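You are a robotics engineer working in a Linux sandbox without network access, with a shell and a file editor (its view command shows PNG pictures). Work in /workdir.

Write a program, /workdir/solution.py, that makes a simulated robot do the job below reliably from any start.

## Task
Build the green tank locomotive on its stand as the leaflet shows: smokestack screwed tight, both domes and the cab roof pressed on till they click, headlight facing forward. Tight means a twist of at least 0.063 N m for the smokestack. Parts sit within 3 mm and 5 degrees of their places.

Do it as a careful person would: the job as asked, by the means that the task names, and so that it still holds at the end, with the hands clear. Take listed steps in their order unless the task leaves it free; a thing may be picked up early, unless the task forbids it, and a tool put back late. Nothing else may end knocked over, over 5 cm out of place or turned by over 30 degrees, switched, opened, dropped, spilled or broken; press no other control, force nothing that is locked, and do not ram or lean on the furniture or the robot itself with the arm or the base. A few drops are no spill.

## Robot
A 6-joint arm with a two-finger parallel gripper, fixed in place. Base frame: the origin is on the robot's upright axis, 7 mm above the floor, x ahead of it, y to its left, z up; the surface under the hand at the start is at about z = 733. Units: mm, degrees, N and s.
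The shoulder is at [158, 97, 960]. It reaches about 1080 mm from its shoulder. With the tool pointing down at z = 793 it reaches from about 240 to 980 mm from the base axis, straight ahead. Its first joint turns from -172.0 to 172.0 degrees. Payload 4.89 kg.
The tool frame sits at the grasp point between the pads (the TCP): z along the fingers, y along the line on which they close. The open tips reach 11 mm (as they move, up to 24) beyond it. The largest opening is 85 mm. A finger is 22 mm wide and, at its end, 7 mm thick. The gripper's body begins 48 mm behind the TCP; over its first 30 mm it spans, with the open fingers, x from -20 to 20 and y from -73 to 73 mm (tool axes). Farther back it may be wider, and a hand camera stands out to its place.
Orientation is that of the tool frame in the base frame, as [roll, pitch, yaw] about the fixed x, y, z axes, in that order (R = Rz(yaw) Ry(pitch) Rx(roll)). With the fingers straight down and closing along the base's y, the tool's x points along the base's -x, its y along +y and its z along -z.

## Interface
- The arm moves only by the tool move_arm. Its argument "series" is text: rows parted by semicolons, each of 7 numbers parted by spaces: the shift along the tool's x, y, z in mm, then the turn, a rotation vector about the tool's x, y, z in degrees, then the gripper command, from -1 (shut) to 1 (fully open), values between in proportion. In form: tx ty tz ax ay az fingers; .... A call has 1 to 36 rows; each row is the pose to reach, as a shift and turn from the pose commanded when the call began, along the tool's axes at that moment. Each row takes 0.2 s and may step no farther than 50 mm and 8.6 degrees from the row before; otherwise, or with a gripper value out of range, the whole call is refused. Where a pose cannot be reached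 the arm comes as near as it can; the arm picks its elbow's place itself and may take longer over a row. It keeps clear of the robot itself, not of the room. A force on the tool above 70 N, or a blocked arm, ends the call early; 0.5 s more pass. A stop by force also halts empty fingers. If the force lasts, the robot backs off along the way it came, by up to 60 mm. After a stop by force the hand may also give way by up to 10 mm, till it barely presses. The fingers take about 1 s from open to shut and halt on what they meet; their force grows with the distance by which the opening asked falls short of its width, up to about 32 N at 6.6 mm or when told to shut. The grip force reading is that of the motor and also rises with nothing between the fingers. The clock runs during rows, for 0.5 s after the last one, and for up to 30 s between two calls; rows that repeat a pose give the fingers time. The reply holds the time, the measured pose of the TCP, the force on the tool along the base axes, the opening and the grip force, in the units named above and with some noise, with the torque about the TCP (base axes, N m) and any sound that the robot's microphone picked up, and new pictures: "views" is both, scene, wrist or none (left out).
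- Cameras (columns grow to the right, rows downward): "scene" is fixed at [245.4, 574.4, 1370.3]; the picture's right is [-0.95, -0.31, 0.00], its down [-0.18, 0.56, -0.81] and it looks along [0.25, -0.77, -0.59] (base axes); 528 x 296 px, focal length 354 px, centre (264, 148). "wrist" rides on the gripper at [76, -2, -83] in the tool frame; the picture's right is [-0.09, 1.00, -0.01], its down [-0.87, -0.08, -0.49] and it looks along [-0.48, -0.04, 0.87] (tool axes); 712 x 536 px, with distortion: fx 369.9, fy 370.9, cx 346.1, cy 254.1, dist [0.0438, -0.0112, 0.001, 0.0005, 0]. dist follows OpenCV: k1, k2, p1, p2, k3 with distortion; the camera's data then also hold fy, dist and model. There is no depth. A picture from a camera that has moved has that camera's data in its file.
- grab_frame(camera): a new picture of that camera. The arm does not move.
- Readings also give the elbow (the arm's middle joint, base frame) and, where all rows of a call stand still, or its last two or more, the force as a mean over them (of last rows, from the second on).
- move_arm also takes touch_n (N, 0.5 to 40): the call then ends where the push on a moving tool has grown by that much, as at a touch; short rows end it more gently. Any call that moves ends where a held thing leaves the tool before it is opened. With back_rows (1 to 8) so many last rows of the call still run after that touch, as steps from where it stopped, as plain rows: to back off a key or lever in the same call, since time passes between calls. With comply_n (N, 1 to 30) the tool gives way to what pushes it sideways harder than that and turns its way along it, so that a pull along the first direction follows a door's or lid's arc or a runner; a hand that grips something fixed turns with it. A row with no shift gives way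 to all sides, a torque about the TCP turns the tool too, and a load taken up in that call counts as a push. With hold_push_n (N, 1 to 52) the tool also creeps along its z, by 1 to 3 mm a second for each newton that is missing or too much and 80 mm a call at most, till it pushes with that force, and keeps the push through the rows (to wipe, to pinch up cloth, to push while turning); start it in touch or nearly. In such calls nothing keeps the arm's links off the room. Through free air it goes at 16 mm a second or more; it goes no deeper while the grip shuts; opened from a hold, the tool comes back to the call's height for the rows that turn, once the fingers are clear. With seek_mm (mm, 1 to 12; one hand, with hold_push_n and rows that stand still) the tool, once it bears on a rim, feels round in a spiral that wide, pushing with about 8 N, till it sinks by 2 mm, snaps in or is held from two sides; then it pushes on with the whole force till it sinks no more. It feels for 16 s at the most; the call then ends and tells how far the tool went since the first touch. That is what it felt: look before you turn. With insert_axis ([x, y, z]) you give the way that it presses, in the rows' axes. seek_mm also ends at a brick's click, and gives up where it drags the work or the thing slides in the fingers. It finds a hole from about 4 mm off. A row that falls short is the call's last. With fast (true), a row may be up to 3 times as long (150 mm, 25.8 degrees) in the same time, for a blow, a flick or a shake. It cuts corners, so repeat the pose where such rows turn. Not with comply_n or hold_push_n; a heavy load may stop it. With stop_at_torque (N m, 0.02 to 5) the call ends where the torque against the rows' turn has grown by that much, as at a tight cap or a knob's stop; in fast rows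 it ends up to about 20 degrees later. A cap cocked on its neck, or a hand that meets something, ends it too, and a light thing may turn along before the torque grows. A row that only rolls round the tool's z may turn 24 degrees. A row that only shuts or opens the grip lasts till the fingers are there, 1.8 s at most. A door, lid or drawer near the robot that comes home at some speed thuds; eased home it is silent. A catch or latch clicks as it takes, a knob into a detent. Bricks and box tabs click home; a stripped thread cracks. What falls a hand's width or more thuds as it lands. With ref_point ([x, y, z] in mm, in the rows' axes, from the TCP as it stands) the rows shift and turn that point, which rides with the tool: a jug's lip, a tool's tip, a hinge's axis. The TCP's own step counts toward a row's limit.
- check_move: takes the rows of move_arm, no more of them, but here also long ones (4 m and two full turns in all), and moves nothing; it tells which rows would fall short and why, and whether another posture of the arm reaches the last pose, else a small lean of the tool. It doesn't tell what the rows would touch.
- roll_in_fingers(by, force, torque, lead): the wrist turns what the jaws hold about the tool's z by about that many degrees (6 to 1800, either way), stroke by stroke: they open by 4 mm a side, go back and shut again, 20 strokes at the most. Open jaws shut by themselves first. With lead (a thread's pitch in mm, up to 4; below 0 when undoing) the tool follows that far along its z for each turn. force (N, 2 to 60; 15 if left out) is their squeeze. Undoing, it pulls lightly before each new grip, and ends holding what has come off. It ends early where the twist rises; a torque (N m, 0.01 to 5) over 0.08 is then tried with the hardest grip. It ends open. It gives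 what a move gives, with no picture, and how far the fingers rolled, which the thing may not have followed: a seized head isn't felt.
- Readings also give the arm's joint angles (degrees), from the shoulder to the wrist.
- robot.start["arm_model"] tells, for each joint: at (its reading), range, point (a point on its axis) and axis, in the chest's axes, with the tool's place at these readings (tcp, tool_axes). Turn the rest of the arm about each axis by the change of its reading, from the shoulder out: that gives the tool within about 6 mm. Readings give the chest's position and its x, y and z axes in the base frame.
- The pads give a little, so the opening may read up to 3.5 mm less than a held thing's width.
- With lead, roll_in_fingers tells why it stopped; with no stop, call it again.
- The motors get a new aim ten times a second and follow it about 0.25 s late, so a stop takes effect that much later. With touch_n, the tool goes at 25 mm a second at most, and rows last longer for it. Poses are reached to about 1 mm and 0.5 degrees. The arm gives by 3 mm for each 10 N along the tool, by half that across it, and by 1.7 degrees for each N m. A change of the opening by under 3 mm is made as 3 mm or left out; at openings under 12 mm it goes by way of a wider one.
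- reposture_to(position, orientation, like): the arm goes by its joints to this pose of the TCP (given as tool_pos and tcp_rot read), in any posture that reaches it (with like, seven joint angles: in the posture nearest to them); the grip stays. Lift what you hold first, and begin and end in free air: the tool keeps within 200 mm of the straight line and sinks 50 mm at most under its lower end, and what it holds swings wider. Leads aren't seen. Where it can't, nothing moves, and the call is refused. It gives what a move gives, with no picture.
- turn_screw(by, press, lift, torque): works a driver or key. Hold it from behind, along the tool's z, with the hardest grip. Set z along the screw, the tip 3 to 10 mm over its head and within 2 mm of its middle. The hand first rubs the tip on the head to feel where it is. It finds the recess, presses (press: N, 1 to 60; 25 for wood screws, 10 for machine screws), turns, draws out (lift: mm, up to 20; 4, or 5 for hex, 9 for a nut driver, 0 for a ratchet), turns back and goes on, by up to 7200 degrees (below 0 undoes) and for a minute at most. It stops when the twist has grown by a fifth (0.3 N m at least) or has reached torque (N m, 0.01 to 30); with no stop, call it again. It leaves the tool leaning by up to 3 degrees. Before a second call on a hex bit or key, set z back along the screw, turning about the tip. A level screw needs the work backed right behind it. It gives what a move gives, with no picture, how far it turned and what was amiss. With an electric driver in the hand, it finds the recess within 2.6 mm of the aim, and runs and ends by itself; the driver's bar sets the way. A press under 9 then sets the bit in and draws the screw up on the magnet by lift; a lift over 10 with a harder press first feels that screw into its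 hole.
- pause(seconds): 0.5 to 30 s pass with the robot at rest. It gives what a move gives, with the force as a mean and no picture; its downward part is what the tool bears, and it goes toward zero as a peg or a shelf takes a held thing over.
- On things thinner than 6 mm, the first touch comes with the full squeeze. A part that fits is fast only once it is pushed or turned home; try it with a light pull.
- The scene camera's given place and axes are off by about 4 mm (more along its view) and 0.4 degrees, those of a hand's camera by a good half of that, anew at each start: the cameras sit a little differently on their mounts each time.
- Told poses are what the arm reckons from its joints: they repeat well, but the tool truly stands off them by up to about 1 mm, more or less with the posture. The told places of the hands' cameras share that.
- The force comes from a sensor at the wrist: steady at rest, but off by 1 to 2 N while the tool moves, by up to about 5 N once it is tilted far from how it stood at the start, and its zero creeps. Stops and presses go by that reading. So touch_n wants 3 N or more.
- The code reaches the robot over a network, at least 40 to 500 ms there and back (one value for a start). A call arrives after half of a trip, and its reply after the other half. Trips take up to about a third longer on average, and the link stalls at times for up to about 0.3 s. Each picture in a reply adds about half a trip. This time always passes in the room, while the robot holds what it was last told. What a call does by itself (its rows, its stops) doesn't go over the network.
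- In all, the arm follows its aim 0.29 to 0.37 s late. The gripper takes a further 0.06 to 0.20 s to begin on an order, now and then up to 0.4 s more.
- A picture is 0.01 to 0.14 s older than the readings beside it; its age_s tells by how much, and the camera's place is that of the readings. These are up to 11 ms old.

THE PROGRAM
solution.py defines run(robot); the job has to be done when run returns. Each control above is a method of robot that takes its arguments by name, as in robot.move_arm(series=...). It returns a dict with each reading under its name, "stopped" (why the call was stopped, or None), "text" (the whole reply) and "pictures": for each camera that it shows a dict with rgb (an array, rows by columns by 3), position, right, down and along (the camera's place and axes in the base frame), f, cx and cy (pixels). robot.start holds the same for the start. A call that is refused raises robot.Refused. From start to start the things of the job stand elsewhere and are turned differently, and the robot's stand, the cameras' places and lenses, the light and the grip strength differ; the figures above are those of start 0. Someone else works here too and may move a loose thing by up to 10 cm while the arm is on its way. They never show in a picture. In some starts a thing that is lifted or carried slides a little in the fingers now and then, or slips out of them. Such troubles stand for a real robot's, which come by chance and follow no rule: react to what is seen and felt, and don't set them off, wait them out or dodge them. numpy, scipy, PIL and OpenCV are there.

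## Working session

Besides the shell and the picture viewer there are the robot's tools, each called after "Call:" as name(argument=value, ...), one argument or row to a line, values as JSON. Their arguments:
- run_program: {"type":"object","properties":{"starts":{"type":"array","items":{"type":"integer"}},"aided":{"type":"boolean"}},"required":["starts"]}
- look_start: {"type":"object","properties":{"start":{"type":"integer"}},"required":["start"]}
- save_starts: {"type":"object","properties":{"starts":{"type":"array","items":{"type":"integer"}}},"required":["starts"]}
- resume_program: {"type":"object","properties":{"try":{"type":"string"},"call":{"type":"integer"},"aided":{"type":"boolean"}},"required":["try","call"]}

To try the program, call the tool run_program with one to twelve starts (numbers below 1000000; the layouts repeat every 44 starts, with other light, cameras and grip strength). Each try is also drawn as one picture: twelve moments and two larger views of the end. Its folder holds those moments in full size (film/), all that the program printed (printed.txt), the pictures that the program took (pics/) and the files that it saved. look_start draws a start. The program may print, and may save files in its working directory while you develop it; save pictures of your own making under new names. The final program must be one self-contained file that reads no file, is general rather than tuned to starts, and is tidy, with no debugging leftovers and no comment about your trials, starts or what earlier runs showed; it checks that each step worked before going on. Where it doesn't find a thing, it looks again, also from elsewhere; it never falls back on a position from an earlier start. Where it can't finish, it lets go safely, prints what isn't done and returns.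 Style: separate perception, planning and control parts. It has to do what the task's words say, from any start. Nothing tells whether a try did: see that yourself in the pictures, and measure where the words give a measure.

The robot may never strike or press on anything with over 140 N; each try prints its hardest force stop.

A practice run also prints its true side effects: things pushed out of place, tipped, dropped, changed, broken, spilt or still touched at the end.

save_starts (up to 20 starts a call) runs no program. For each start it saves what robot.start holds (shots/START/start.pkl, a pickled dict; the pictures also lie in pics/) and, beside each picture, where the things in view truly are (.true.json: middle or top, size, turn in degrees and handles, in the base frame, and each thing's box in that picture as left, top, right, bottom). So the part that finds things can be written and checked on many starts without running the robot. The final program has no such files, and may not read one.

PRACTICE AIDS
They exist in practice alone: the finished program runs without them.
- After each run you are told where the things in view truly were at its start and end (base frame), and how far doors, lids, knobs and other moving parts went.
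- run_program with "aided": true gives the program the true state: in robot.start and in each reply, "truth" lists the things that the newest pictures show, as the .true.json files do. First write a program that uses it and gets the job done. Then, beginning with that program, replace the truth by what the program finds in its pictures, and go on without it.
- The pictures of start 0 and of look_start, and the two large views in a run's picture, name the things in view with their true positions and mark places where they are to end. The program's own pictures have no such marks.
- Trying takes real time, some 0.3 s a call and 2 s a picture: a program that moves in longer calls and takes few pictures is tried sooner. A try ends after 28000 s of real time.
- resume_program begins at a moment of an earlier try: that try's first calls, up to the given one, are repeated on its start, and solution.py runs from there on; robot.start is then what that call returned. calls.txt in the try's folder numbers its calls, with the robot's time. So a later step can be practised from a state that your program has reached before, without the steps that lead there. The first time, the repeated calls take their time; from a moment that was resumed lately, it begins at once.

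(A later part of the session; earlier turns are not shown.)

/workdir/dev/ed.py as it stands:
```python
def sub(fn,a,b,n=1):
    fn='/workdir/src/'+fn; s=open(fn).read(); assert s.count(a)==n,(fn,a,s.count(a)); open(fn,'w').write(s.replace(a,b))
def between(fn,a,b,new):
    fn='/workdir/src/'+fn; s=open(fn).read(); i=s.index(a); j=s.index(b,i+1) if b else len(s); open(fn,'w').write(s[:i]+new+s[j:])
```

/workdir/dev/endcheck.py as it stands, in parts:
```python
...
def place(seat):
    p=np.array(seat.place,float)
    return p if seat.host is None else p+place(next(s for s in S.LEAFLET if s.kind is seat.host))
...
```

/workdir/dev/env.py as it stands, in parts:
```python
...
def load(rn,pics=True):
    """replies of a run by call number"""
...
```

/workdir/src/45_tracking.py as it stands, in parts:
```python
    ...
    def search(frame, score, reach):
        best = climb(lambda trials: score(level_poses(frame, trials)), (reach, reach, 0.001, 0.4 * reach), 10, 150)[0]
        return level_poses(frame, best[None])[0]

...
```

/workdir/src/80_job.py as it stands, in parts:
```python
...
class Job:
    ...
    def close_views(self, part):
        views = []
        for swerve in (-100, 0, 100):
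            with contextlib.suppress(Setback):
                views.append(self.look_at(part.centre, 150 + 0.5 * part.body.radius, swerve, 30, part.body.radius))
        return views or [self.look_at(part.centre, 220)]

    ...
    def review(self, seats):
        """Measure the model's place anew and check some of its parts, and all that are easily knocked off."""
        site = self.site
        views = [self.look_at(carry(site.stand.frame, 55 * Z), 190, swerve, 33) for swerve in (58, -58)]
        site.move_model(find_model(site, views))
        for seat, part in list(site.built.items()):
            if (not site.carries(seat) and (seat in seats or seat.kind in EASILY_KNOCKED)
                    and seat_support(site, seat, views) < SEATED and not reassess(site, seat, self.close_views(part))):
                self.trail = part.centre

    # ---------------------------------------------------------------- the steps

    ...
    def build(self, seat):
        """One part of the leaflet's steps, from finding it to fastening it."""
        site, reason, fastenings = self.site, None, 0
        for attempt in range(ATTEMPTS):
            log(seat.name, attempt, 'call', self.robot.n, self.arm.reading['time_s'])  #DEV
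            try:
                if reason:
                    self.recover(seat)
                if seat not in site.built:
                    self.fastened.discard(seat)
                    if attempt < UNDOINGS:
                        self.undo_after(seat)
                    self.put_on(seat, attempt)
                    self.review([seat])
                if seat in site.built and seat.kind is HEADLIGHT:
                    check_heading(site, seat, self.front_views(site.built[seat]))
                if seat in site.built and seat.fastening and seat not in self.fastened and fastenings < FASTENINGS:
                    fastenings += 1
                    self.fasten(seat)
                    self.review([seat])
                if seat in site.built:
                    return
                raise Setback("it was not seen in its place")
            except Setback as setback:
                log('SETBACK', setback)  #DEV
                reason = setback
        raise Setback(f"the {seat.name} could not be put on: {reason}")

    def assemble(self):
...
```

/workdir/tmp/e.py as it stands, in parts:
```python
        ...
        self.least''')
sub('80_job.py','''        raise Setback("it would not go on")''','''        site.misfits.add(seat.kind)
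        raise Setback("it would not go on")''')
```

```bash
cd /workdir && sed -n 92,200p runs/048_start53/log.txt | grep -v "^  hand\|former" | cut -c1-200
```

```text
 plan 10.47 0.61 0.7 26.47 26.47 [ -0.     0.    -1.   -15.24   0.    34.33]
  grip 10.47 10.4 26.9 [ 0.2 -0.6  0.4] [-0.17 -0.24  0.22]
  host [ 0.2  -0.15  0.09  0.08 -0.04  0.02] [  0.68 670.45]
  lowered [-0.21 -0.16 -0.88] [0.1 0.  1.3] 
  model [ 0.15 -0.09 -0.08] 0.7 7743.44
  seated left side tank 0.64 1.11 0.76 1248.21
  seated right side tank 0.81 0.94 0.75 1736.09
boiler 0 call 208 539.2
 located 0.69 [-214.07   62.48   22.9 ] [0.01 0.   1.  ]
 plan 32.0 0.95 1.04 48.0 48.0 [ 0.   -0.   -1.   15.24  0.   39.12]
  grip 32.0 31.2 33.5 [-1.1  0.6  0. ] [ 0.03 -0.54 -0.22]
  host [-0.06 -0.16 -0.04  0.01  0.01 -0.08] [  0.92 705.8 ]
  lowered [ 0.42 -0.06  0.55] [ 0.3  0.  -1.9] 
  model [ 0.08  0.28 -0.12] 0.71 9277.27
  seated left side tank 0.78 1.0 0.76 1241.61
  seated right side tank 0.77 1.29 0.73 1076.65
  seated boiler 0.28 0.18 0.74 3393.73
cab 0 call 230 600.9
 located 0.45 [-367.07   17.75   22.11] [ 0.   -0.01  1.  ]
 plan 53.33 0.41 0.03 69.33 69.33 [ 0.   -0.   -1.   -0.   -0.   42.75]
  grip 53.33 53.3 33.2 [ 0.3 -0.5  0.2] [0.4  0.18 0.57]
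  host [ 0.15 -0.12  0.04  0.01 -0.01  0.05] [  0.89 280.73]
  lowered [-0.35  0.01  0.11] [ 0.3 -0.2  0.5] 
  model [-0.12 -0.15 -0.08] 0.67 11778.85
  seated left side tank 0.59 1.09 0.76 1211.44
  seated right side tank 0.62 1.33 0.69 1054.16
  seated cab 0.34 0.03 0.68 3312.5
coal bunker 0 call 250 656.9
 located 0.67 [-123.83 -124.08    2.9 ] [-0.01  0.01  1.  ]
 plan 49.52 3.31 1.0 65.52 65.52 [-0.   -0.   -1.   -4.   -0.   29.18]
  grip 49.52 49.7 33.2 [ 0.3 -0.2  0.2] [-0.16  0.36  0.37]
  host [ 0.29 -0.05  0.04 -0.11  0.04  0.19] [  0.69 903.24]
  lowered [-0.31  0.13 -0.6 ] [ 0.1 -1.2  0.4] 
  model [-0.42 -0.46  0.05] 0.68 11877.79
  seated left side tank 0.57 1.01 0.77 1216.62
  seated right side tank 0.54 1.73 0.71 1060.35
  seated coal bunker 0.64 1.28 0.91 175.95
smokestack 0 call 270 713.7
 located 0.67 [137.52 175.12   8.3 ] [1.   0.01 0.02]
 regrasp 15.24 5.86 2.84 31.24 31.24 [  0.5    0.    -0.87 -15.78   0.    29.04]
  grip 15.24 15.1 33.6 [ 0.8 -1.1  0.7] [-0.06 -0.33  0.02]
  set down 0.27
 located 0.75 [ 90.13 119.69  11.91] [-0. -0.  1.]
 plan 15.24 0.07 0.18 31.24 31.24 [-0.   -0.   -1.   -0.    0.   31.44]
  grip 15.24 15.1 21.9 [-0.2 -0.3  0.3] [0.35 0.08 0.53]
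  host [ 0.04 -0.01  0.17  0.13 -0.01  0.  ] [  0.61 728.78]
  lowered [ 0.16 -0.25 -0.45] [-0.3  0.   0.2] 
  model [ 0.12 -0.02 -0.05] 0.65 12166.01
  seated left side tank 0.7 1.03 0.75 1213.06
  seated right side tank 0.33 1.3 0.69 1054.44
  seated coal bunker 0.71 1.25 0.92 176.21
  seated smokestack 0.42 1.36 0.74 767.01
  rolled None 480.0 [-0.24  0.11 -0.95] 
  twisted 15.1 21.7 [ 0.56 22.21] None [0.0, -0.08, 0.0] [-1.8 -2.3  5.5]
  rolled the twist at the wrist rose to the torque asked for 425.0 [ 0.36  0.21 -0.25] 
  twisted 15.1 21.2 [ 0.86 13.6 ] stopped in row 25: the torque grew by the amount asked; the commanded pose is now the measured one [0.1, -0.04, -0.03] [ 0.1 -0.2  0.8]
  model [ 0.71  0.85 -0.11] 0.55 12260.55
  model [ 0.87  1.04 -0.14] 0.56 12251.06
  model [-23.46 -25.    -0.48] 0.29 11174.19
  model [-16.98 -17.91  -0.56] 0.3 11479.7
  model [ -9.81 -10.92   0.01] 0.34 11738.7
  model [ 0.83  1.09 -0.11] 0.56 12243.69
  model [ 0.89  1.02 -0.11] 0.56 12254.75
  model [13.04 15.06 -0.08] 0.31 12418.84
  model [22.8  26.5  -0.38] 0.31 12495.99
  seated left side tank 1.69 2.62 0.42 1145.81
  seated left side tank 2.13 2.14 0.34 1928.04
  REASSESS 0.34 0.35 [(0.71, array([5.1, 8.8])), (0.5, array([5.1, 9.3]))]
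  seated right side tank 0.61 1.74 0.74 1010.12
  seated coal bunker 0.76 0.91 0.92 186.83
  seated smokestack 0.74 0.3 0.74 754.09
left side tank 0 call 337 954.6
 undo coal bunker
  grip 49.52 49.7 33.4 [ 0.4 -0.3  0.5] [0.27 0.37 0.03]
  set down 0.57
 undo cab
  grip 53.33 53.3 33.3 [ 0.4 -0.5  0.5] [-0.03 -0.3   0.33]
  set down 0.21
 located 0.66 [-6.34 23.85 70.52] [ 0.14 -0.    0.99]
 plan 53.33 2.22 1.26 69.33 69.33 [-0.    0.   -1.    0.    7.   27.52]
  grip 53.33 53.3 32.5 [-0.1 -0.4  0.3] [-0.29  0.34  0.39]
  host [ 0.26  0.02  0.01  0.04 -0.03 -0.08] [   0.82 2115.5 ]
  lowered [ 0.13  0.02 -0.31] [ 0.4 -0.2  1.1] 
```

```bash
cd /workdir && cmp solution.py runs/052_start66/solution.py && echo same; cat dev/exp_replay.py; echo ----; cat dev/exp_creep.py; for d in 049_start53 050_start53; do echo == $d; cut -c1-220 runs/$d/log.txt | head -40; done
```

```text
same
def _run(robot):
    f=open('/workdir/runs/017_start10/rec.pkl','rb'); C={}
    while True:
        try: n,name,kw,r=_pk.load(f)
        except Exception: break
        C[n]=(name,kw,r)
    def tr(n,r): log(n,r['tool_pos'],r['ft_force'],r['width'],r.get('stopped'),[(o['name'],o['centre'],o.get('turn',o.get('yaw'))) for o in r.get('truth',[]) if o['name'] in('side tank','green boiler')])
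    tr(166,robot.start)
    for n in range(167,176):
        name,kw,r0=C[n]
        if name!='move_arm': continue
        r=robot.move_arm(**dict(kw,views='both')); log('  was',r0['tool_pos'],r0['ft_force'],r0['width'],len(kw['series'].split(';'))); tr(n,r)
    arm=Arm(robot,None); arm.reading=r; arm.opening=49
    arm.slide(40*Z,20); base=arm.tool; rng=np.random.default_rng(0)
    for size in (0.5,0.8,1.2,2.0):
        for k in range(10):
            d=turn(Z,rng.uniform(0,360))@X*size; a=arm.tool; t=pose(base[:3,:3],(*(a[:2,3]+d[:2]),base[2,3]))
            arm.send([shift(z=3)@a]+[shift(z=3)@t]*2); b=arm.tool
            arm.send([shift(z=z)@t for z in (2,1,0,0)],touch_n=5); c=arm.tool
            log(size,d[:2],'up',step_between(t,b)[:3],'down',step_between(t,c)*(1,1,1,57,57,57))
----
def _tanks(job,tag):
    r=job.arm.reading
    print(tag,r['time_s'],[(o['centre'],o.get('turn',o.get('turned',o.get('yaw'))),o['size']) for o in r.get('truth',[]) if 'tank' ==o['name'][-4:]])
def _asm(self):
    site=self.site
    def peek(tag):
        self.look_at(carry(site.stand.frame, 55 * Z), 190, -58, 33); _tanks(self,tag)
    peek('begin'); print([o for o in self.arm.reading['truth'] if o['name']=='side tank'][:1])
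    for k in range(5):
        self.robot.pause(seconds=30); self.robot.pause(seconds=30); self.arm.rest(look=True); _tanks(self,k)
Job.assemble=_asm
== 049_start53
== 050_start53cut: runs/049_start53/log.txt: No such file or directory
cut: runs/050_start53/log.txt: No such file or directory
```

```bash
cd /workdir && for d in 049_start53 050_start53; do echo == $d; ls runs/$d; head -c 1800 runs/$d/printed.txt; head -3 runs/$d/calls.txt; done; python - <<'EOF'
import pickle, numpy as np
f=open('/workdir/runs/048_start53/rec.pkl','rb')
while True:
    try: n,name,kw,r=pickle.load(f)
    except Exception: break
    if 304<=n<=326 and name!='check_move':
        print(n,name,r.get('time_s'),r.get('tool_pos'),r.get('tcp_rot'),r.get('ft_force'),r.get('width'),{k:v for k,v in kw.items() if k!='series'},(r.get('stopped') or '')[:40],r.get('heard'))
EOF
ls runs/048_start53/*.pkl | tr '\n' ' '
```

```text
== 049_start53
calls.txt
film
film.png
pics
printed.txt
solution.py
scene [('e tank', [594.0, -352.0, 815.0], 47.0, 9), ('e tank', [632.0, -377.0, 811.0], -130.0, 0), ('boiler', [632.0, -343.0, 820.0], -130.0, 0)]
wrist [('e tank', [594.0, -352.0, 815.0], 47.0, 9), ('e tank', [632.0, -377.0, 811.0], -130.0, 0), ('boiler', [632.0, -343.0, 820.0], -130.0, 0)]
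1 0.6 s check_move
2 5.1 s move_arm
3 5.2 s check_move
== 050_start53
calls.txt
film
film.png
pics
printed.txt
solution.py
scene [('e tank', [597.0, -349.0, 811.0], 49.0, 0), ('e tank', [631.0, -378.0, 811.0], -131.0, 0), ('boiler', [632.0, -343.0, 820.0], -132.0, 0)]
wrist [('e tank', [597.0, -349.0, 811.0], 49.0, 0), ('e tank', [631.0, -378.0, 811.0], -131.0, 0), ('boiler', [632.0, -343.0, 820.0], -132.0, 0)]
1 0.6 s check_move
2 5.1 s move_arm
3 5.2 s check_move
304 move_arm 805.1 [614.5, -351.9, 917.9] [-179.8, 22.4, -164.0] [-0.3, -0.7, -0.4] 85.3 {'views': 'wrist'}  None
306 move_arm 809.9 [623.7, -366.4, 917.9] [-179.9, 22.4, 80.1] [0.5, 0.0, 0.0] 85.3 {'views': 'wrist'}  None
308 move_arm 812.7 [654.2, -317.2, 899.0] [-179.9, 0.2, 75.1] [0.7, -0.8, 0.4] 28.3 {'views': 'wrist'}  None
309 move_arm 813.9 [655.2, -316.4, 889.4] [-179.9, 0.2, 75.2] [0.0, 0.0, 0.1] 28.3 {'views': 'none'}  None
310 move_arm 815.9 [655.0, -316.3, 869.3] [-179.9, 0.2, 75.1] [0.0, -0.4, 0.4] 28.3 {'views': 'none', 'touch_n': 6}  None
311 roll_in_fingers 855.2 [654.9, -316.3, 868.5] [179.7, 0.2, 135.2] [-0.1, -0.4, 0.1] 22.9 {'by': 480, 'force': 5, 'torque': 0.04, 'lead': 0.8}  None
312 move_arm 856.3 [655.7, -316.4, 869.5] [179.7, 0.1, 135.2] [0.1, -0.6, 0.5] 22.9 {'views': 'none'}  None
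313 move_arm 858.3 [655.5, -316.6, 869.6] [179.7, 0.1, 135.2] [-0.8, -1.4, 0.2] 15.1 {'views': 'none'}  None
314 move_arm 859.7 [655.5, -316.5, 869.6] [179.7, 0.1, 135.2] [-0.5, -1.3, 0.3] 15.1 {'views': 'none'}  None
315 move_arm 867.6 [655.8, -316.5, 869.4] [179.7, 0.7, 113.0] [-1.8, -2.3, 5.5] 15.1 {'views': 'none', 'hold_push_n': 5.475, 'stop_at_torque': 0.11}  None
316 move_arm 869.8 [655.8, -316.6, 869.4] [179.6, 0.6, 112.9] [0.0, -0.1, -0.2] 22.9 {'views': 'none'}  None
317 move_arm 871.0 [655.6, -316.1, 875.5] [179.8, 0.3, 112.6] [0.1, -0.4, 0.2] 22.9 {'views': 'none'}  None
318 move_arm 873.1 [655.2, -316.6, 869.7] [179.7, 0.3, 135.2] [0.2, -0.6, 0.2] 22.9 {'views': 'none'}  None
319 roll_in_fingers 910.9 [655.5, -316.2, 869.2] [179.4, -0.2, 99.4] [0.2, -0.1, -0.2] 22.9 {'by': 480, 'force': 5, 'torque': 0.04, 'lead': 0.8} the twist at the wrist rose to the torqu None
320 move_arm 912.1 [655.5, -316.2, 869.2] [179.4, -0.2, 99.4] [0.3, 0.1, 0.1] 22.9 {'views': 'none'}  None
321 move_arm 913.8 [655.1, -316.8, 869.2] [179.4, -0.2, 99.4] [-0.4, -0.7, 0.2] 15.1 {'views': 'none'}  None
322 move_arm 915.3 [655.1, -316.8, 869.2] [179.4, -0.2, 99.4] [0.1, -0.7, 0.3] 15.1 {'views': 'none'}  None
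323 move_arm 922.1 [655.8, -317.0, 869.3] [179.2, 0.0, 85.8] [0.1, -0.2, 0.8] 15.1 {'views': 'none', 'hold_push_n': 5.35, 'stop_at_torque': 0.11} stopped in row 25: the torque grew by th None
324 move_arm 923.8 [655.8, -317.0, 869.3] [179.2, 0.0, 85.9] [0.5, -0.1, -0.1] 22.9 {'views': 'none'}  None
325 move_arm 925.0 [655.4, -317.0, 878.5] [179.1, 0.0, 85.9] [0.2, -0.5, 0.2] 23.1 {'views': 'none'}  None
326 move_arm 926.9 [655.4, -316.7, 869.1] [179.5, -0.3, 99.7] [0.1, -0.3, 0.7] 22.9 {'views': 'none'}  None
runs/048_start53/rec.pkl runs/048_start53/state_109.pkl runs/048_start53/state_129.pkl runs/048_start53/state_168.pkl runs/048_start53/state_188.pkl runs/048_start53/state_208.pkl runs/048_start53/state_230.pkl runs/048_start53/state_250.pkl runs/048_start53/state_270.pkl runs/048_start53/state_28.pkl runs/048_start53/state_337.pkl runs/048_start53/state_381.pkl runs/048_start53/state_401.pkl runs/048_start53/state_422.pkl runs/048_start53/state_446.pkl runs/048_start53/state_470.pkl runs/048_start53/state_48.pkl runs/048_start53/state_494.pkl runs/048_start53/state_68.pkl runs/048_start53/state_88.pkl 
```

```bash
cd /workdir && cp solution.py tmp/final_052.py && cat runs/049_start53/solution.py; tail -3 runs/049_start53/calls.txt; tail -3 runs/050_start53/calls.txt
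cat > solution.py <<'EOF'
def show(robot, tag):
    r = robot.grab_frame(camera="scene")
    print(tag, r["time_s"], [(o["name"][-5:], o["centre"], o.get("turn", o.get("yaw", o.get("turned"))), o.get("tilt", o.get("tilted"))) for o in r["truth"] if o["name"] in ("side tank", "green boiler", "smokestack")])
def run(robot):
    show(robot, 0)
    r = robot.roll_in_fingers(by=240, force=5, torque=0.04, lead=0.8)
    print(r["tcp_rot"], r["tool_pos"], r["stopped"])
    show(robot, 240)
EOF
```

```text
def run(robot):
    for cam in ('scene','wrist'):
        r=robot.grab_frame(camera=cam)
        print(cam,[(o['name'][-6:],o['centre'],o['yaw'],o['tilt']) for o in r['truth'] if o['name'] in ('side tank','green boiler')])
322 915.3 s move_arm
323 915.4 s grab_frame
324 915.5 s grab_frame
318 873.1 s move_arm
319 873.2 s grab_frame
320 873.4 s grab_frame
```

```bash
cd /workdir && cp tmp/final_052.py solution.py && python - <<'EOF'
import glob,re
for f in sorted(glob.glob('/workdir/runs/0[345]*/log.txt')):
    L=[l for l in open(f) if l.startswith(('  rolled','  twisted'))]
    if not L: continue
    out=[];tot=0
    for l in L:
        n=list(map(float,re.findall(r'-?\d+\.\d*',l)))
        if 'rolled' in l[:9]: out.append(('R' if 'rose' in l else 'r')+f'{n[0]:.0f}'); tot+=n[0]
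        else:
            a=re.search(r'\[\s*[\d.]+\s+([\d.]+)',l); a=float(a.group(1)) if a else 0
            out.append(('T' if 'grew' in l else 't')+f'{a:.0f}'); tot+=a
    print(f.split('/')[3][:3]+'_'+f.split('/')[3][9:],round(tot),' '.join(out),end=' | ')
EOF
```

```text
032_1 1285 r480 t23 r480 t22 R266 T14 | 032_14 1153 r480 t22 r480 t22 R136 T12 | 032_15 1246 r480 t22 r480 t22 R231 T11 | 032_17 1003 r480 t23 r480 T20 | 032_20 1283 r480 t22 r480 t22 R267 T11 | 032_25 1111 r480 t22 r480 t22 R94 T13 | 032_26 1281 r480 t22 r480 t22 R269 T8 | 032_27 939 r480 t22 R436 T0 | 032_28 900 r480 t22 R385 T14 | 032_29 1085 r480 t22 r480 t22 R65 T16 | 032_30 1144 r480 t22 r480 t22 R126 T13 | 032_31 1248 r480 t22 r480 t22 R231 T13 | 034_11 1088 r480 t22 r480 t22 R62 T22 | 034_3 1234 r480 t22 r480 t22 R222 T8 | 042_35 873 r480 t22 R358 T13 | 042_36 1098 r480 t22 r480 t22 R63 t22 R1 T7 | 042_38 1167 r480 t22 r480 t22 R150 T12 | 042_39 1016 r480 t23 r480 t22 R0 T12 | 042_43 1099 r480 t22 r480 t22 R75 T19 | 043_35 872 r480 t23 R358 T12 | 043_36 1096 r480 t22 r480 t22 R78 T14 | 043_37 891 r480 t22 R375 T14 | 048_44 915 r480 t21 R404 T10 | 048_45 1258 r480 t22 r480 t22 R242 T12 | 048_46 937 r480 t22 R427 T7 | 048_47 1260 r480 t22 r480 t22 R241 T15 | 048_48 1092 r480 t22 r480 t22 R73 T14 | 048_49 1026 r480 t22 r480 t22 R1 T20 | 048_50 925 r480 t22 R405 T18 | 048_51 866 r480 t22 R354 T10 | 048_52 1169 r480 t22 r480 t22 R157 T7 | 048_53 941 r480 t22 R425 T14 | 048_54 939 r480 t22 R426 T11 | 048_86 1051 r480 t22 r480 t23 R42 T4 | 051_55 1098 r480 t22 r480 t22 R88 T6 | 051_56 1138 r480 t22 r480 t22 R125 T8 | 051_57 1248 r480 t22 r480 t22 R232 T11 | 051_58 1155 r480 t22 r480 t22 R138 T12 | 051_59 1252 r480 t22 r480 t22 R232 T15 | 051_61 1004 r480 t22 r480 T22 | 051_62 912 r480 t23 R383 t22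 R1 T3 | 051_63 944 r480 t22 R428 T14 | 051_64 1285 r480 t22 r480 t22 R267 T13 | 051_65 1190 r480 t22 r480 t22 R174 T11 | 051_79 871 r480 t22 R357 T12 | 
```

```bash
cd /workdir && cat > solution.py <<'EOF'
def show(robot, tag, last=[None]):
    r = robot.grab_frame(camera="scene")
    s = [(o["name"][-4:], [int(v) for v in o["centre"]], int(o["yaw"]), o["tilt"]) for o in r["truth"] if o["name"] in ("side tank", "green boiler", "locomotive frame stand")]
    print(tag, r["time_s"], s if s != last[0] else "same"); last[0] = s
def run(robot):
    show(robot, 0)
    for by in (360, 120):
        r = robot.roll_in_fingers(by=by, force=5, torque=0.04, lead=0.8)
        print(r["tcp_rot"], r["tool_pos"], r["fingers rolled"], r["stopped"])
        show(robot, by)
    for k in range(14):
        r = robot.roll_in_fingers(by=-40, force=15)
        r = robot.roll_in_fingers(by=120, force=5, torque=0.04, lead=0.8)
        show(robot, (r["fingers rolled"], r["tool_pos"][2]))
EOF
```

```text
(no output)
```

Call:
resume_program(
  try="048_start53",
  call=318,
  aided=true,
)

```text
start 53: the program crashed; ended at 873 s after 1 calls; force stops 0; side effects: the hand isn't clear of tank loco stack; picture: runs/053_start53/film.png
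truly, at the start (base frame, mm): red driving wheelset middle [536.0, -173.0, 763.0], turned 8.0 degrees; red driving wheelset middle [800.0, -126.0, 763.0], turned 134.0 degrees; red driving wheelset middle [669.0, -211.0, 763.0], turned 139.0 degrees; can motor middle [853.0, -94.0, 766.0], turned -46.0 degrees; cylinder block middle [787.0, -66.0, 759.0], turned -7.0 degrees; running board middle [531.0, -301.0, 760.0], turned 53.0 degrees; side tank middle [406.0, -337.0, 762.0], turned 75.0 degrees; side tank middle [658.0, -454.0, 762.0], turned -31.0 degrees; green boiler middle [435.0, -476.0, 771.0], turned -3.0 degrees; green cab middle [371.0, -614.0, 771.0], turned -153.0 degrees; coal bunker middle [626.0, -529.0, 753.0], turned 142.0 degrees; red headlight middle [456.0, -301.0, 756.0], turned -59.0 degrees; cab roof middle [379.0, -532.0, 756.0], turned -118.0 degrees; smokestack middle [576.0, -151.0, 756.0], turned -174.0 degrees; green sand dome middle [314.0, -454.0, 756.0], turned -104.0 degrees; brass steam dome middle [431.0, -355.0, 758.0], turned 132.0 degrees
truly, at the end (base frame, mm): cylinder block middle [660.0, -311.0, 784.0], turned -131.0 degrees; running board middle [615.0, -362.0, 794.0], turned -131.0 degrees; side tank middle [597.0, -349.0, 811.0], turned 49.0 degrees; side tank middle [631.0, -378.0, 811.0], turned -131.0 degrees; green boiler middle [632.0, -343.0, 820.0], turned -132.0 degrees; green cab middle [579.0, -403.0, 820.0], turned -131.0 degrees; coal bunker middle [560.0, -424.0, 811.0], turned -131.0 degrees; cab roof middle [379.0, -532.0, 756.0], turned -118.0 degrees; smokestack middle [656.0, -316.0, 847.0], turned 4.0 degrees; brass steam dome middle [431.0, -355.0, 758.0], turned 132.0 degrees; locomotive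 frame stand middle [615.0, -362.0, 777.0], turned -131.0 degrees; tank locomotive kit board middle [579.0, -331.0, 747.0], turned -131.0 degrees; tank locomotive leaflet middle [852.0, -487.0, 873.0], turned -138.0 degrees
Traceback (most recent call last):
  File "solution.py", line 6, in run
    show(robot, 0)
    ~~~~^^^^^^^^^^
  File "solution.py", line 4, in show
    print(tag, r["time_s"], s if s != last[0] else "same"); last[0] = s
               ~^^^^^^^^^^
KeyError: 'time_s'
```

```bash
cd /workdir && sed -i 's/print(tag, r\["time_s"\], /print(tag, /' solution.py
```

```text
(no output)
```

Call:
resume_program(
  try="048_start53",
  call=318,
  aided=true,
)

```text
start 53: the program ran to its end; ended at 1220 s after 47 calls; force stops 0; side effects: the hand isn't clear of tank loco stack; picture: runs/054_start53/film.png
truly, at the start (base frame, mm): red driving wheelset middle [536.0, -173.0, 763.0], turned 8.0 degrees; red driving wheelset middle [800.0, -126.0, 763.0], turned 134.0 degrees; red driving wheelset middle [669.0, -211.0, 763.0], turned 139.0 degrees; can motor middle [853.0, -94.0, 766.0], turned -46.0 degrees; cylinder block middle [787.0, -66.0, 759.0], turned -7.0 degrees; running board middle [531.0, -301.0, 760.0], turned 53.0 degrees; side tank middle [406.0, -337.0, 762.0], turned 75.0 degrees; side tank middle [658.0, -454.0, 762.0], turned -31.0 degrees; green boiler middle [435.0, -476.0, 771.0], turned -3.0 degrees; green cab middle [371.0, -614.0, 771.0], turned -153.0 degrees; coal bunker middle [626.0, -529.0, 753.0], turned 142.0 degrees; red headlight middle [456.0, -301.0, 756.0], turned -59.0 degrees; cab roof middle [379.0, -532.0, 756.0], turned -118.0 degrees; smokestack middle [576.0, -151.0,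 756.0], turned -174.0 degrees; green sand dome middle [314.0, -454.0, 756.0], turned -104.0 degrees; brass steam dome middle [431.0, -355.0, 758.0], turned 132.0 degrees
truly, at the end (base frame, mm): running board middle [616.0, -361.0, 794.0], turned -131.0 degrees; side tank middle [597.0, -348.0, 811.0], turned 48.0 degrees; side tank middle [631.0, -378.0, 811.0], turned -130.0 degrees; green boiler middle [632.0, -344.0, 820.0], turned -130.0 degrees; green cab middle [580.0, -402.0, 820.0], turned -131.0 degrees; cab roof middle [379.0, -532.0, 756.0], turned -118.0 degrees; smokestack middle [656.0, -315.0, 846.0], turned -86.0 degrees; brass steam dome middle [431.0, -355.0, 758.0], turned 132.0 degrees; locomotive frame stand middle [616.0, -362.0, 777.0], turned -131.0 degrees; tank locomotive kit board middle [579.0, -331.0, 747.0], turned -131.0 degrees; tank locomotive leaflet middle [852.0, -487.0, 873.0], turned -138.0 degrees
0 [('tank', [597, -349, 811], 49, 0), ('tank', [631, -378, 811], -131, 0), ('iler', [632, -343, 820], -132, 0), ('tand', [615, -362, 777], -131, 0)]
[179.0, 0.1, 135.7] [655.5, -316.6, 869.3] 360.0 None
360 [('tank', [597, -349, 811], 49, 0), ('tank', [631, -378, 811], -131, 0), ('iler', [632, -343, 820], -132, 0), ('tand', [616, -362, 777], -131, 0)]
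[-179.8, -1.0, 43.7] [655.4, -315.5, 869.5] 76.0 the twist at the wrist rose to the torque asked for
120 [('tank', [597, -349, 811], 48, 0), ('tank', [631, -378, 811], -130, 0), ('iler', [632, -344, 820], -130, 0), ('tand', [616, -362, 777], -131, 0)]
(28.0, 869.7) same
(28.0, 870.1) [('tank', [597, -348, 811], 48, 0), ('tank', [631, -378, 811], -130, 0), ('iler', [632, -344, 820], -130, 0), ('tand', [616, -362, 777], -131, 0)]
(28.0, 870.1) same
(28.0, 870.0) same
(28.0, 870.1) same
(28.0, 870.2) same
(28.0, 870.4) same
(33.0, 870.5) same
(28.0, 870.6) same
(28.0, 870.6) same
(28.0, 870.8) same
(28.0, 870.6) same
(28.0, 870.5) same
(28.0, 870.6) same
```

```bash
cd /workdir && cat > solution.py <<'EOF'
import numpy as np
from scipy.spatial.transform import Rotation as R
def state(robot):
    r = robot.grab_frame(camera="scene")
    return [(o["name"][-4:], [int(v) for v in o["centre"]], int(o["yaw"]), o["tilt"]) for o in r["truth"] if o["name"] in ("side tank", "green boiler", "smokestack")]
def run(robot):
    s = state(robot); print(s)
    if any(o[3] > 2 for o in s): return
    rng = np.random.default_rng(1); r = robot.start; off = np.array(r["tool_pos"]) - (655.6, -316.3, 847); home = np.array(r["tool_pos"])
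    for k in range(160):
        Q = R.from_euler("xyz", r["tcp_rot"], degrees=True)
        G = R.from_euler("xyz", (180, 0, 90), degrees=True)
        c = np.array([o[1] for o in s if o[0] == "tack"][0]) + off
        home[:2] += 0.2 * (c - home)[:2]
        d = Q.inv().apply(home + rng.normal(0, 0.35, 3) - r["tool_pos"]); a = (Q.inv() * G).as_rotvec(degrees=True)
        n = int(np.linalg.norm(a) / 8) + 1
        robot.move_arm(series=";".join(" ".join(f"{v:.2f}" for v in (*d * i / n, *a * i / n, 2 * 23 / 85 - 1)) for i in range(1, n + 1)), views="none")
        r = robot.roll_in_fingers(by=-float(rng.uniform(20, 55)), force=15)
        r = robot.roll_in_fingers(by=120, force=5, torque=0.04, lead=0.8)
        s = state(robot)
        if any(o[3] > 2 for o in s):
            print("askew", k, r["fingers rolled"], s); return
    print("none", s)
EOF
```

```text
(no output)
```

Call:
resume_program(
  try="048_start53",
  call=319,
  aided=true,
)

```text
start 53: the program ran to its end; ended at 911 s after 1 calls; force stops 0; side effects: the hand isn't clear of tank loco stack; picture: runs/055_start53/film.png
truly, at the start (base frame, mm): red driving wheelset middle [536.0, -173.0, 763.0], turned 8.0 degrees; red driving wheelset middle [800.0, -126.0, 763.0], turned 134.0 degrees; red driving wheelset middle [669.0, -211.0, 763.0], turned 139.0 degrees; can motor middle [853.0, -94.0, 766.0], turned -46.0 degrees; cylinder block middle [787.0, -66.0, 759.0], turned -7.0 degrees; running board middle [531.0, -301.0, 760.0], turned 53.0 degrees; side tank middle [406.0, -337.0, 762.0], turned 75.0 degrees; side tank middle [658.0, -454.0, 762.0], turned -31.0 degrees; green boiler middle [435.0, -476.0, 771.0], turned -3.0 degrees; green cab middle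 [371.0, -614.0, 771.0], turned -153.0 degrees; coal bunker middle [626.0, -529.0, 753.0], turned 142.0 degrees; red headlight middle [456.0, -301.0, 756.0], turned -59.0 degrees; cab roof middle [379.0, -532.0, 756.0], turned -118.0 degrees; smokestack middle [576.0, -151.0, 756.0], turned -174.0 degrees; green sand dome middle [314.0, -454.0, 756.0], turned -104.0 degrees; brass steam dome middle [431.0, -355.0, 758.0], turned 132.0 degrees
truly, at the end (base frame, mm): cylinder block middle [661.0, -311.0, 784.0], turned -131.0 degrees; running board middle [616.0, -361.0, 794.0], turned -132.0 degrees; side tank middle [594.0, -352.0, 815.0], turned 47.0 degrees; side tank middle [632.0, -377.0, 811.0], turned -130.0 degrees; green boiler middle [633.0, -343.0, 820.0], turned -130.0 degrees; green cab middle [580.0, -402.0, 820.0], turned -130.0 degrees; coal bunker middle [561.0, -423.0, 811.0], turned -132.0 degrees; red headlight middle [456.0, -301.0, 756.0], turned -59.0 degrees; cab roof middle [379.0, -532.0, 756.0], turned -118.0 degrees; smokestack middle [656.0, -316.0, 846.0], turned -86.0 degrees; brass steam dome middle [431.0, -355.0, 758.0], turned 132.0 degrees; locomotive frame stand middle [616.0, -361.0, 777.0], turned -131.0 degrees; tank locomotive kit board middle [579.0, -331.0, 747.0], turned -131.0 degrees; tank locomotive leaflet middle [852.0, -487.0, 873.0], turned -138.0 degrees
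[('tank', [594, -352, 815], 47, 9), ('tank', [632, -377, 811], -130, 0), ('iler', [633, -343, 820], -130, 0), ('tack', [656, -316, 846], -86, 0)]
```

Call:
resume_program(
  try="054_start53",
  call=322,
  aided=true,
)

```text
start 53: the program ran to its end; ended at 4297 s after 641 calls; force stops 0; side effects: the hand isn't clear of tank loco stack; picture: runs/056_start53/film.png
truly, at the start (base frame, mm): red driving wheelset middle [536.0, -173.0, 763.0], turned 8.0 degrees; red driving wheelset middle [800.0, -126.0, 763.0], turned 134.0 degrees; red driving wheelset middle [669.0, -211.0, 763.0], turned 139.0 degrees; can motor middle [853.0, -94.0, 766.0], turned -46.0 degrees; cylinder block middle [787.0, -66.0, 759.0], turned -7.0 degrees; running board middle [531.0, -301.0, 760.0], turned 53.0 degrees; side tank middle [406.0, -337.0, 762.0], turned 75.0 degrees; side tank middle [658.0, -454.0, 762.0], turned -31.0 degrees; green boiler middle [435.0, -476.0, 771.0], turned -3.0 degrees; green cab middle [371.0, -614.0, 771.0], turned -153.0 degrees; coal bunker middle [626.0, -529.0, 753.0], turned 142.0 degrees; red headlight middle [456.0, -301.0, 756.0], turned -59.0 degrees; cab roof middle [379.0, -532.0, 756.0], turned -118.0 degrees; smokestack middle [576.0, -151.0, 756.0], turned -174.0 degrees; green sand dome middle [314.0, -454.0, 756.0], turned -104.0 degrees; brass steam dome middle [431.0, -355.0, 758.0], turned 132.0 degrees
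truly, at the end (base frame, mm): cylinder block middle [673.0, -307.0, 784.0], turned -132.0 degrees; running board middle [628.0, -357.0, 794.0], turned -132.0 degrees; side tank middle [610.0, -344.0, 811.0], turned 47.0 degrees; side tank middle [643.0, -374.0, 811.0], turned -131.0 degrees; green boiler middle [644.0, -340.0, 820.0], turned -131.0 degrees; green cab middle [591.0, -398.0, 820.0], turned -132.0 degrees; coal bunker middle [572.0, -419.0, 811.0], turned -132.0 degrees; red headlight middle [458.0, -300.0, 756.0], turned -59.0 degrees; cab roof middle [380.0, -532.0, 756.0], turned -118.0 degrees; smokestack middle [668.0, -312.0, 846.0], turned -88.0 degrees; brass steam dome middle [433.0, -354.0, 758.0], turned 132.0 degrees; locomotive frame stand middle [628.0, -358.0, 777.0], turned -132.0 degrees; tank locomotive kit board middle [581.0, -330.0, 747.0], turned -131.0 degrees; tank locomotive leaflet middle [852.0, -487.0, 873.0], turned -138.0 degrees
[('tank', [597, -349, 811], 48, 0), ('tank', [631, -378, 811], -130, 0), ('iler', [632, -344, 820], -130, 0), ('tack', [656, -316, 846], -88, 0)]
none [('tank', [610, -344, 811], 47, 0), ('tank', [643, -374, 811], -131, 0), ('iler', [644, -340, 820], -131, 0), ('tack', [668, -312, 846], -88, 0)]
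```

```bash
cd /workdir/dev && python - <<'EOF'
from ed import *
sub('80_job.py',"""                log('SETBACK', setback)  #DEV
                reason = setback
""","""                log('SETBACK', setback)  #DEV
                print(f"Setback with the {seat.name}: {setback}.")
                reason = setback
""")
sub('80_job.py',"""self.close_views(part))):
                self.trail = part.centre
""","""self.close_views(part))):
                print(f"The {seat.name} is out of its place.")
                self.trail = part.centre
""")
EOF
cd /workdir && python dev/build.py && diff tmp/final_052.py solution.py; python -m pyflakes solution.py 2>&1 | head
```

```text
2535 lines
2399a2400
>                 print(f"The {seat.name} is out of its place.")
2492a2494
>                 print(f"Setback with the {seat.name}: {setback}.")
python3.13: No module named pyflakes
```

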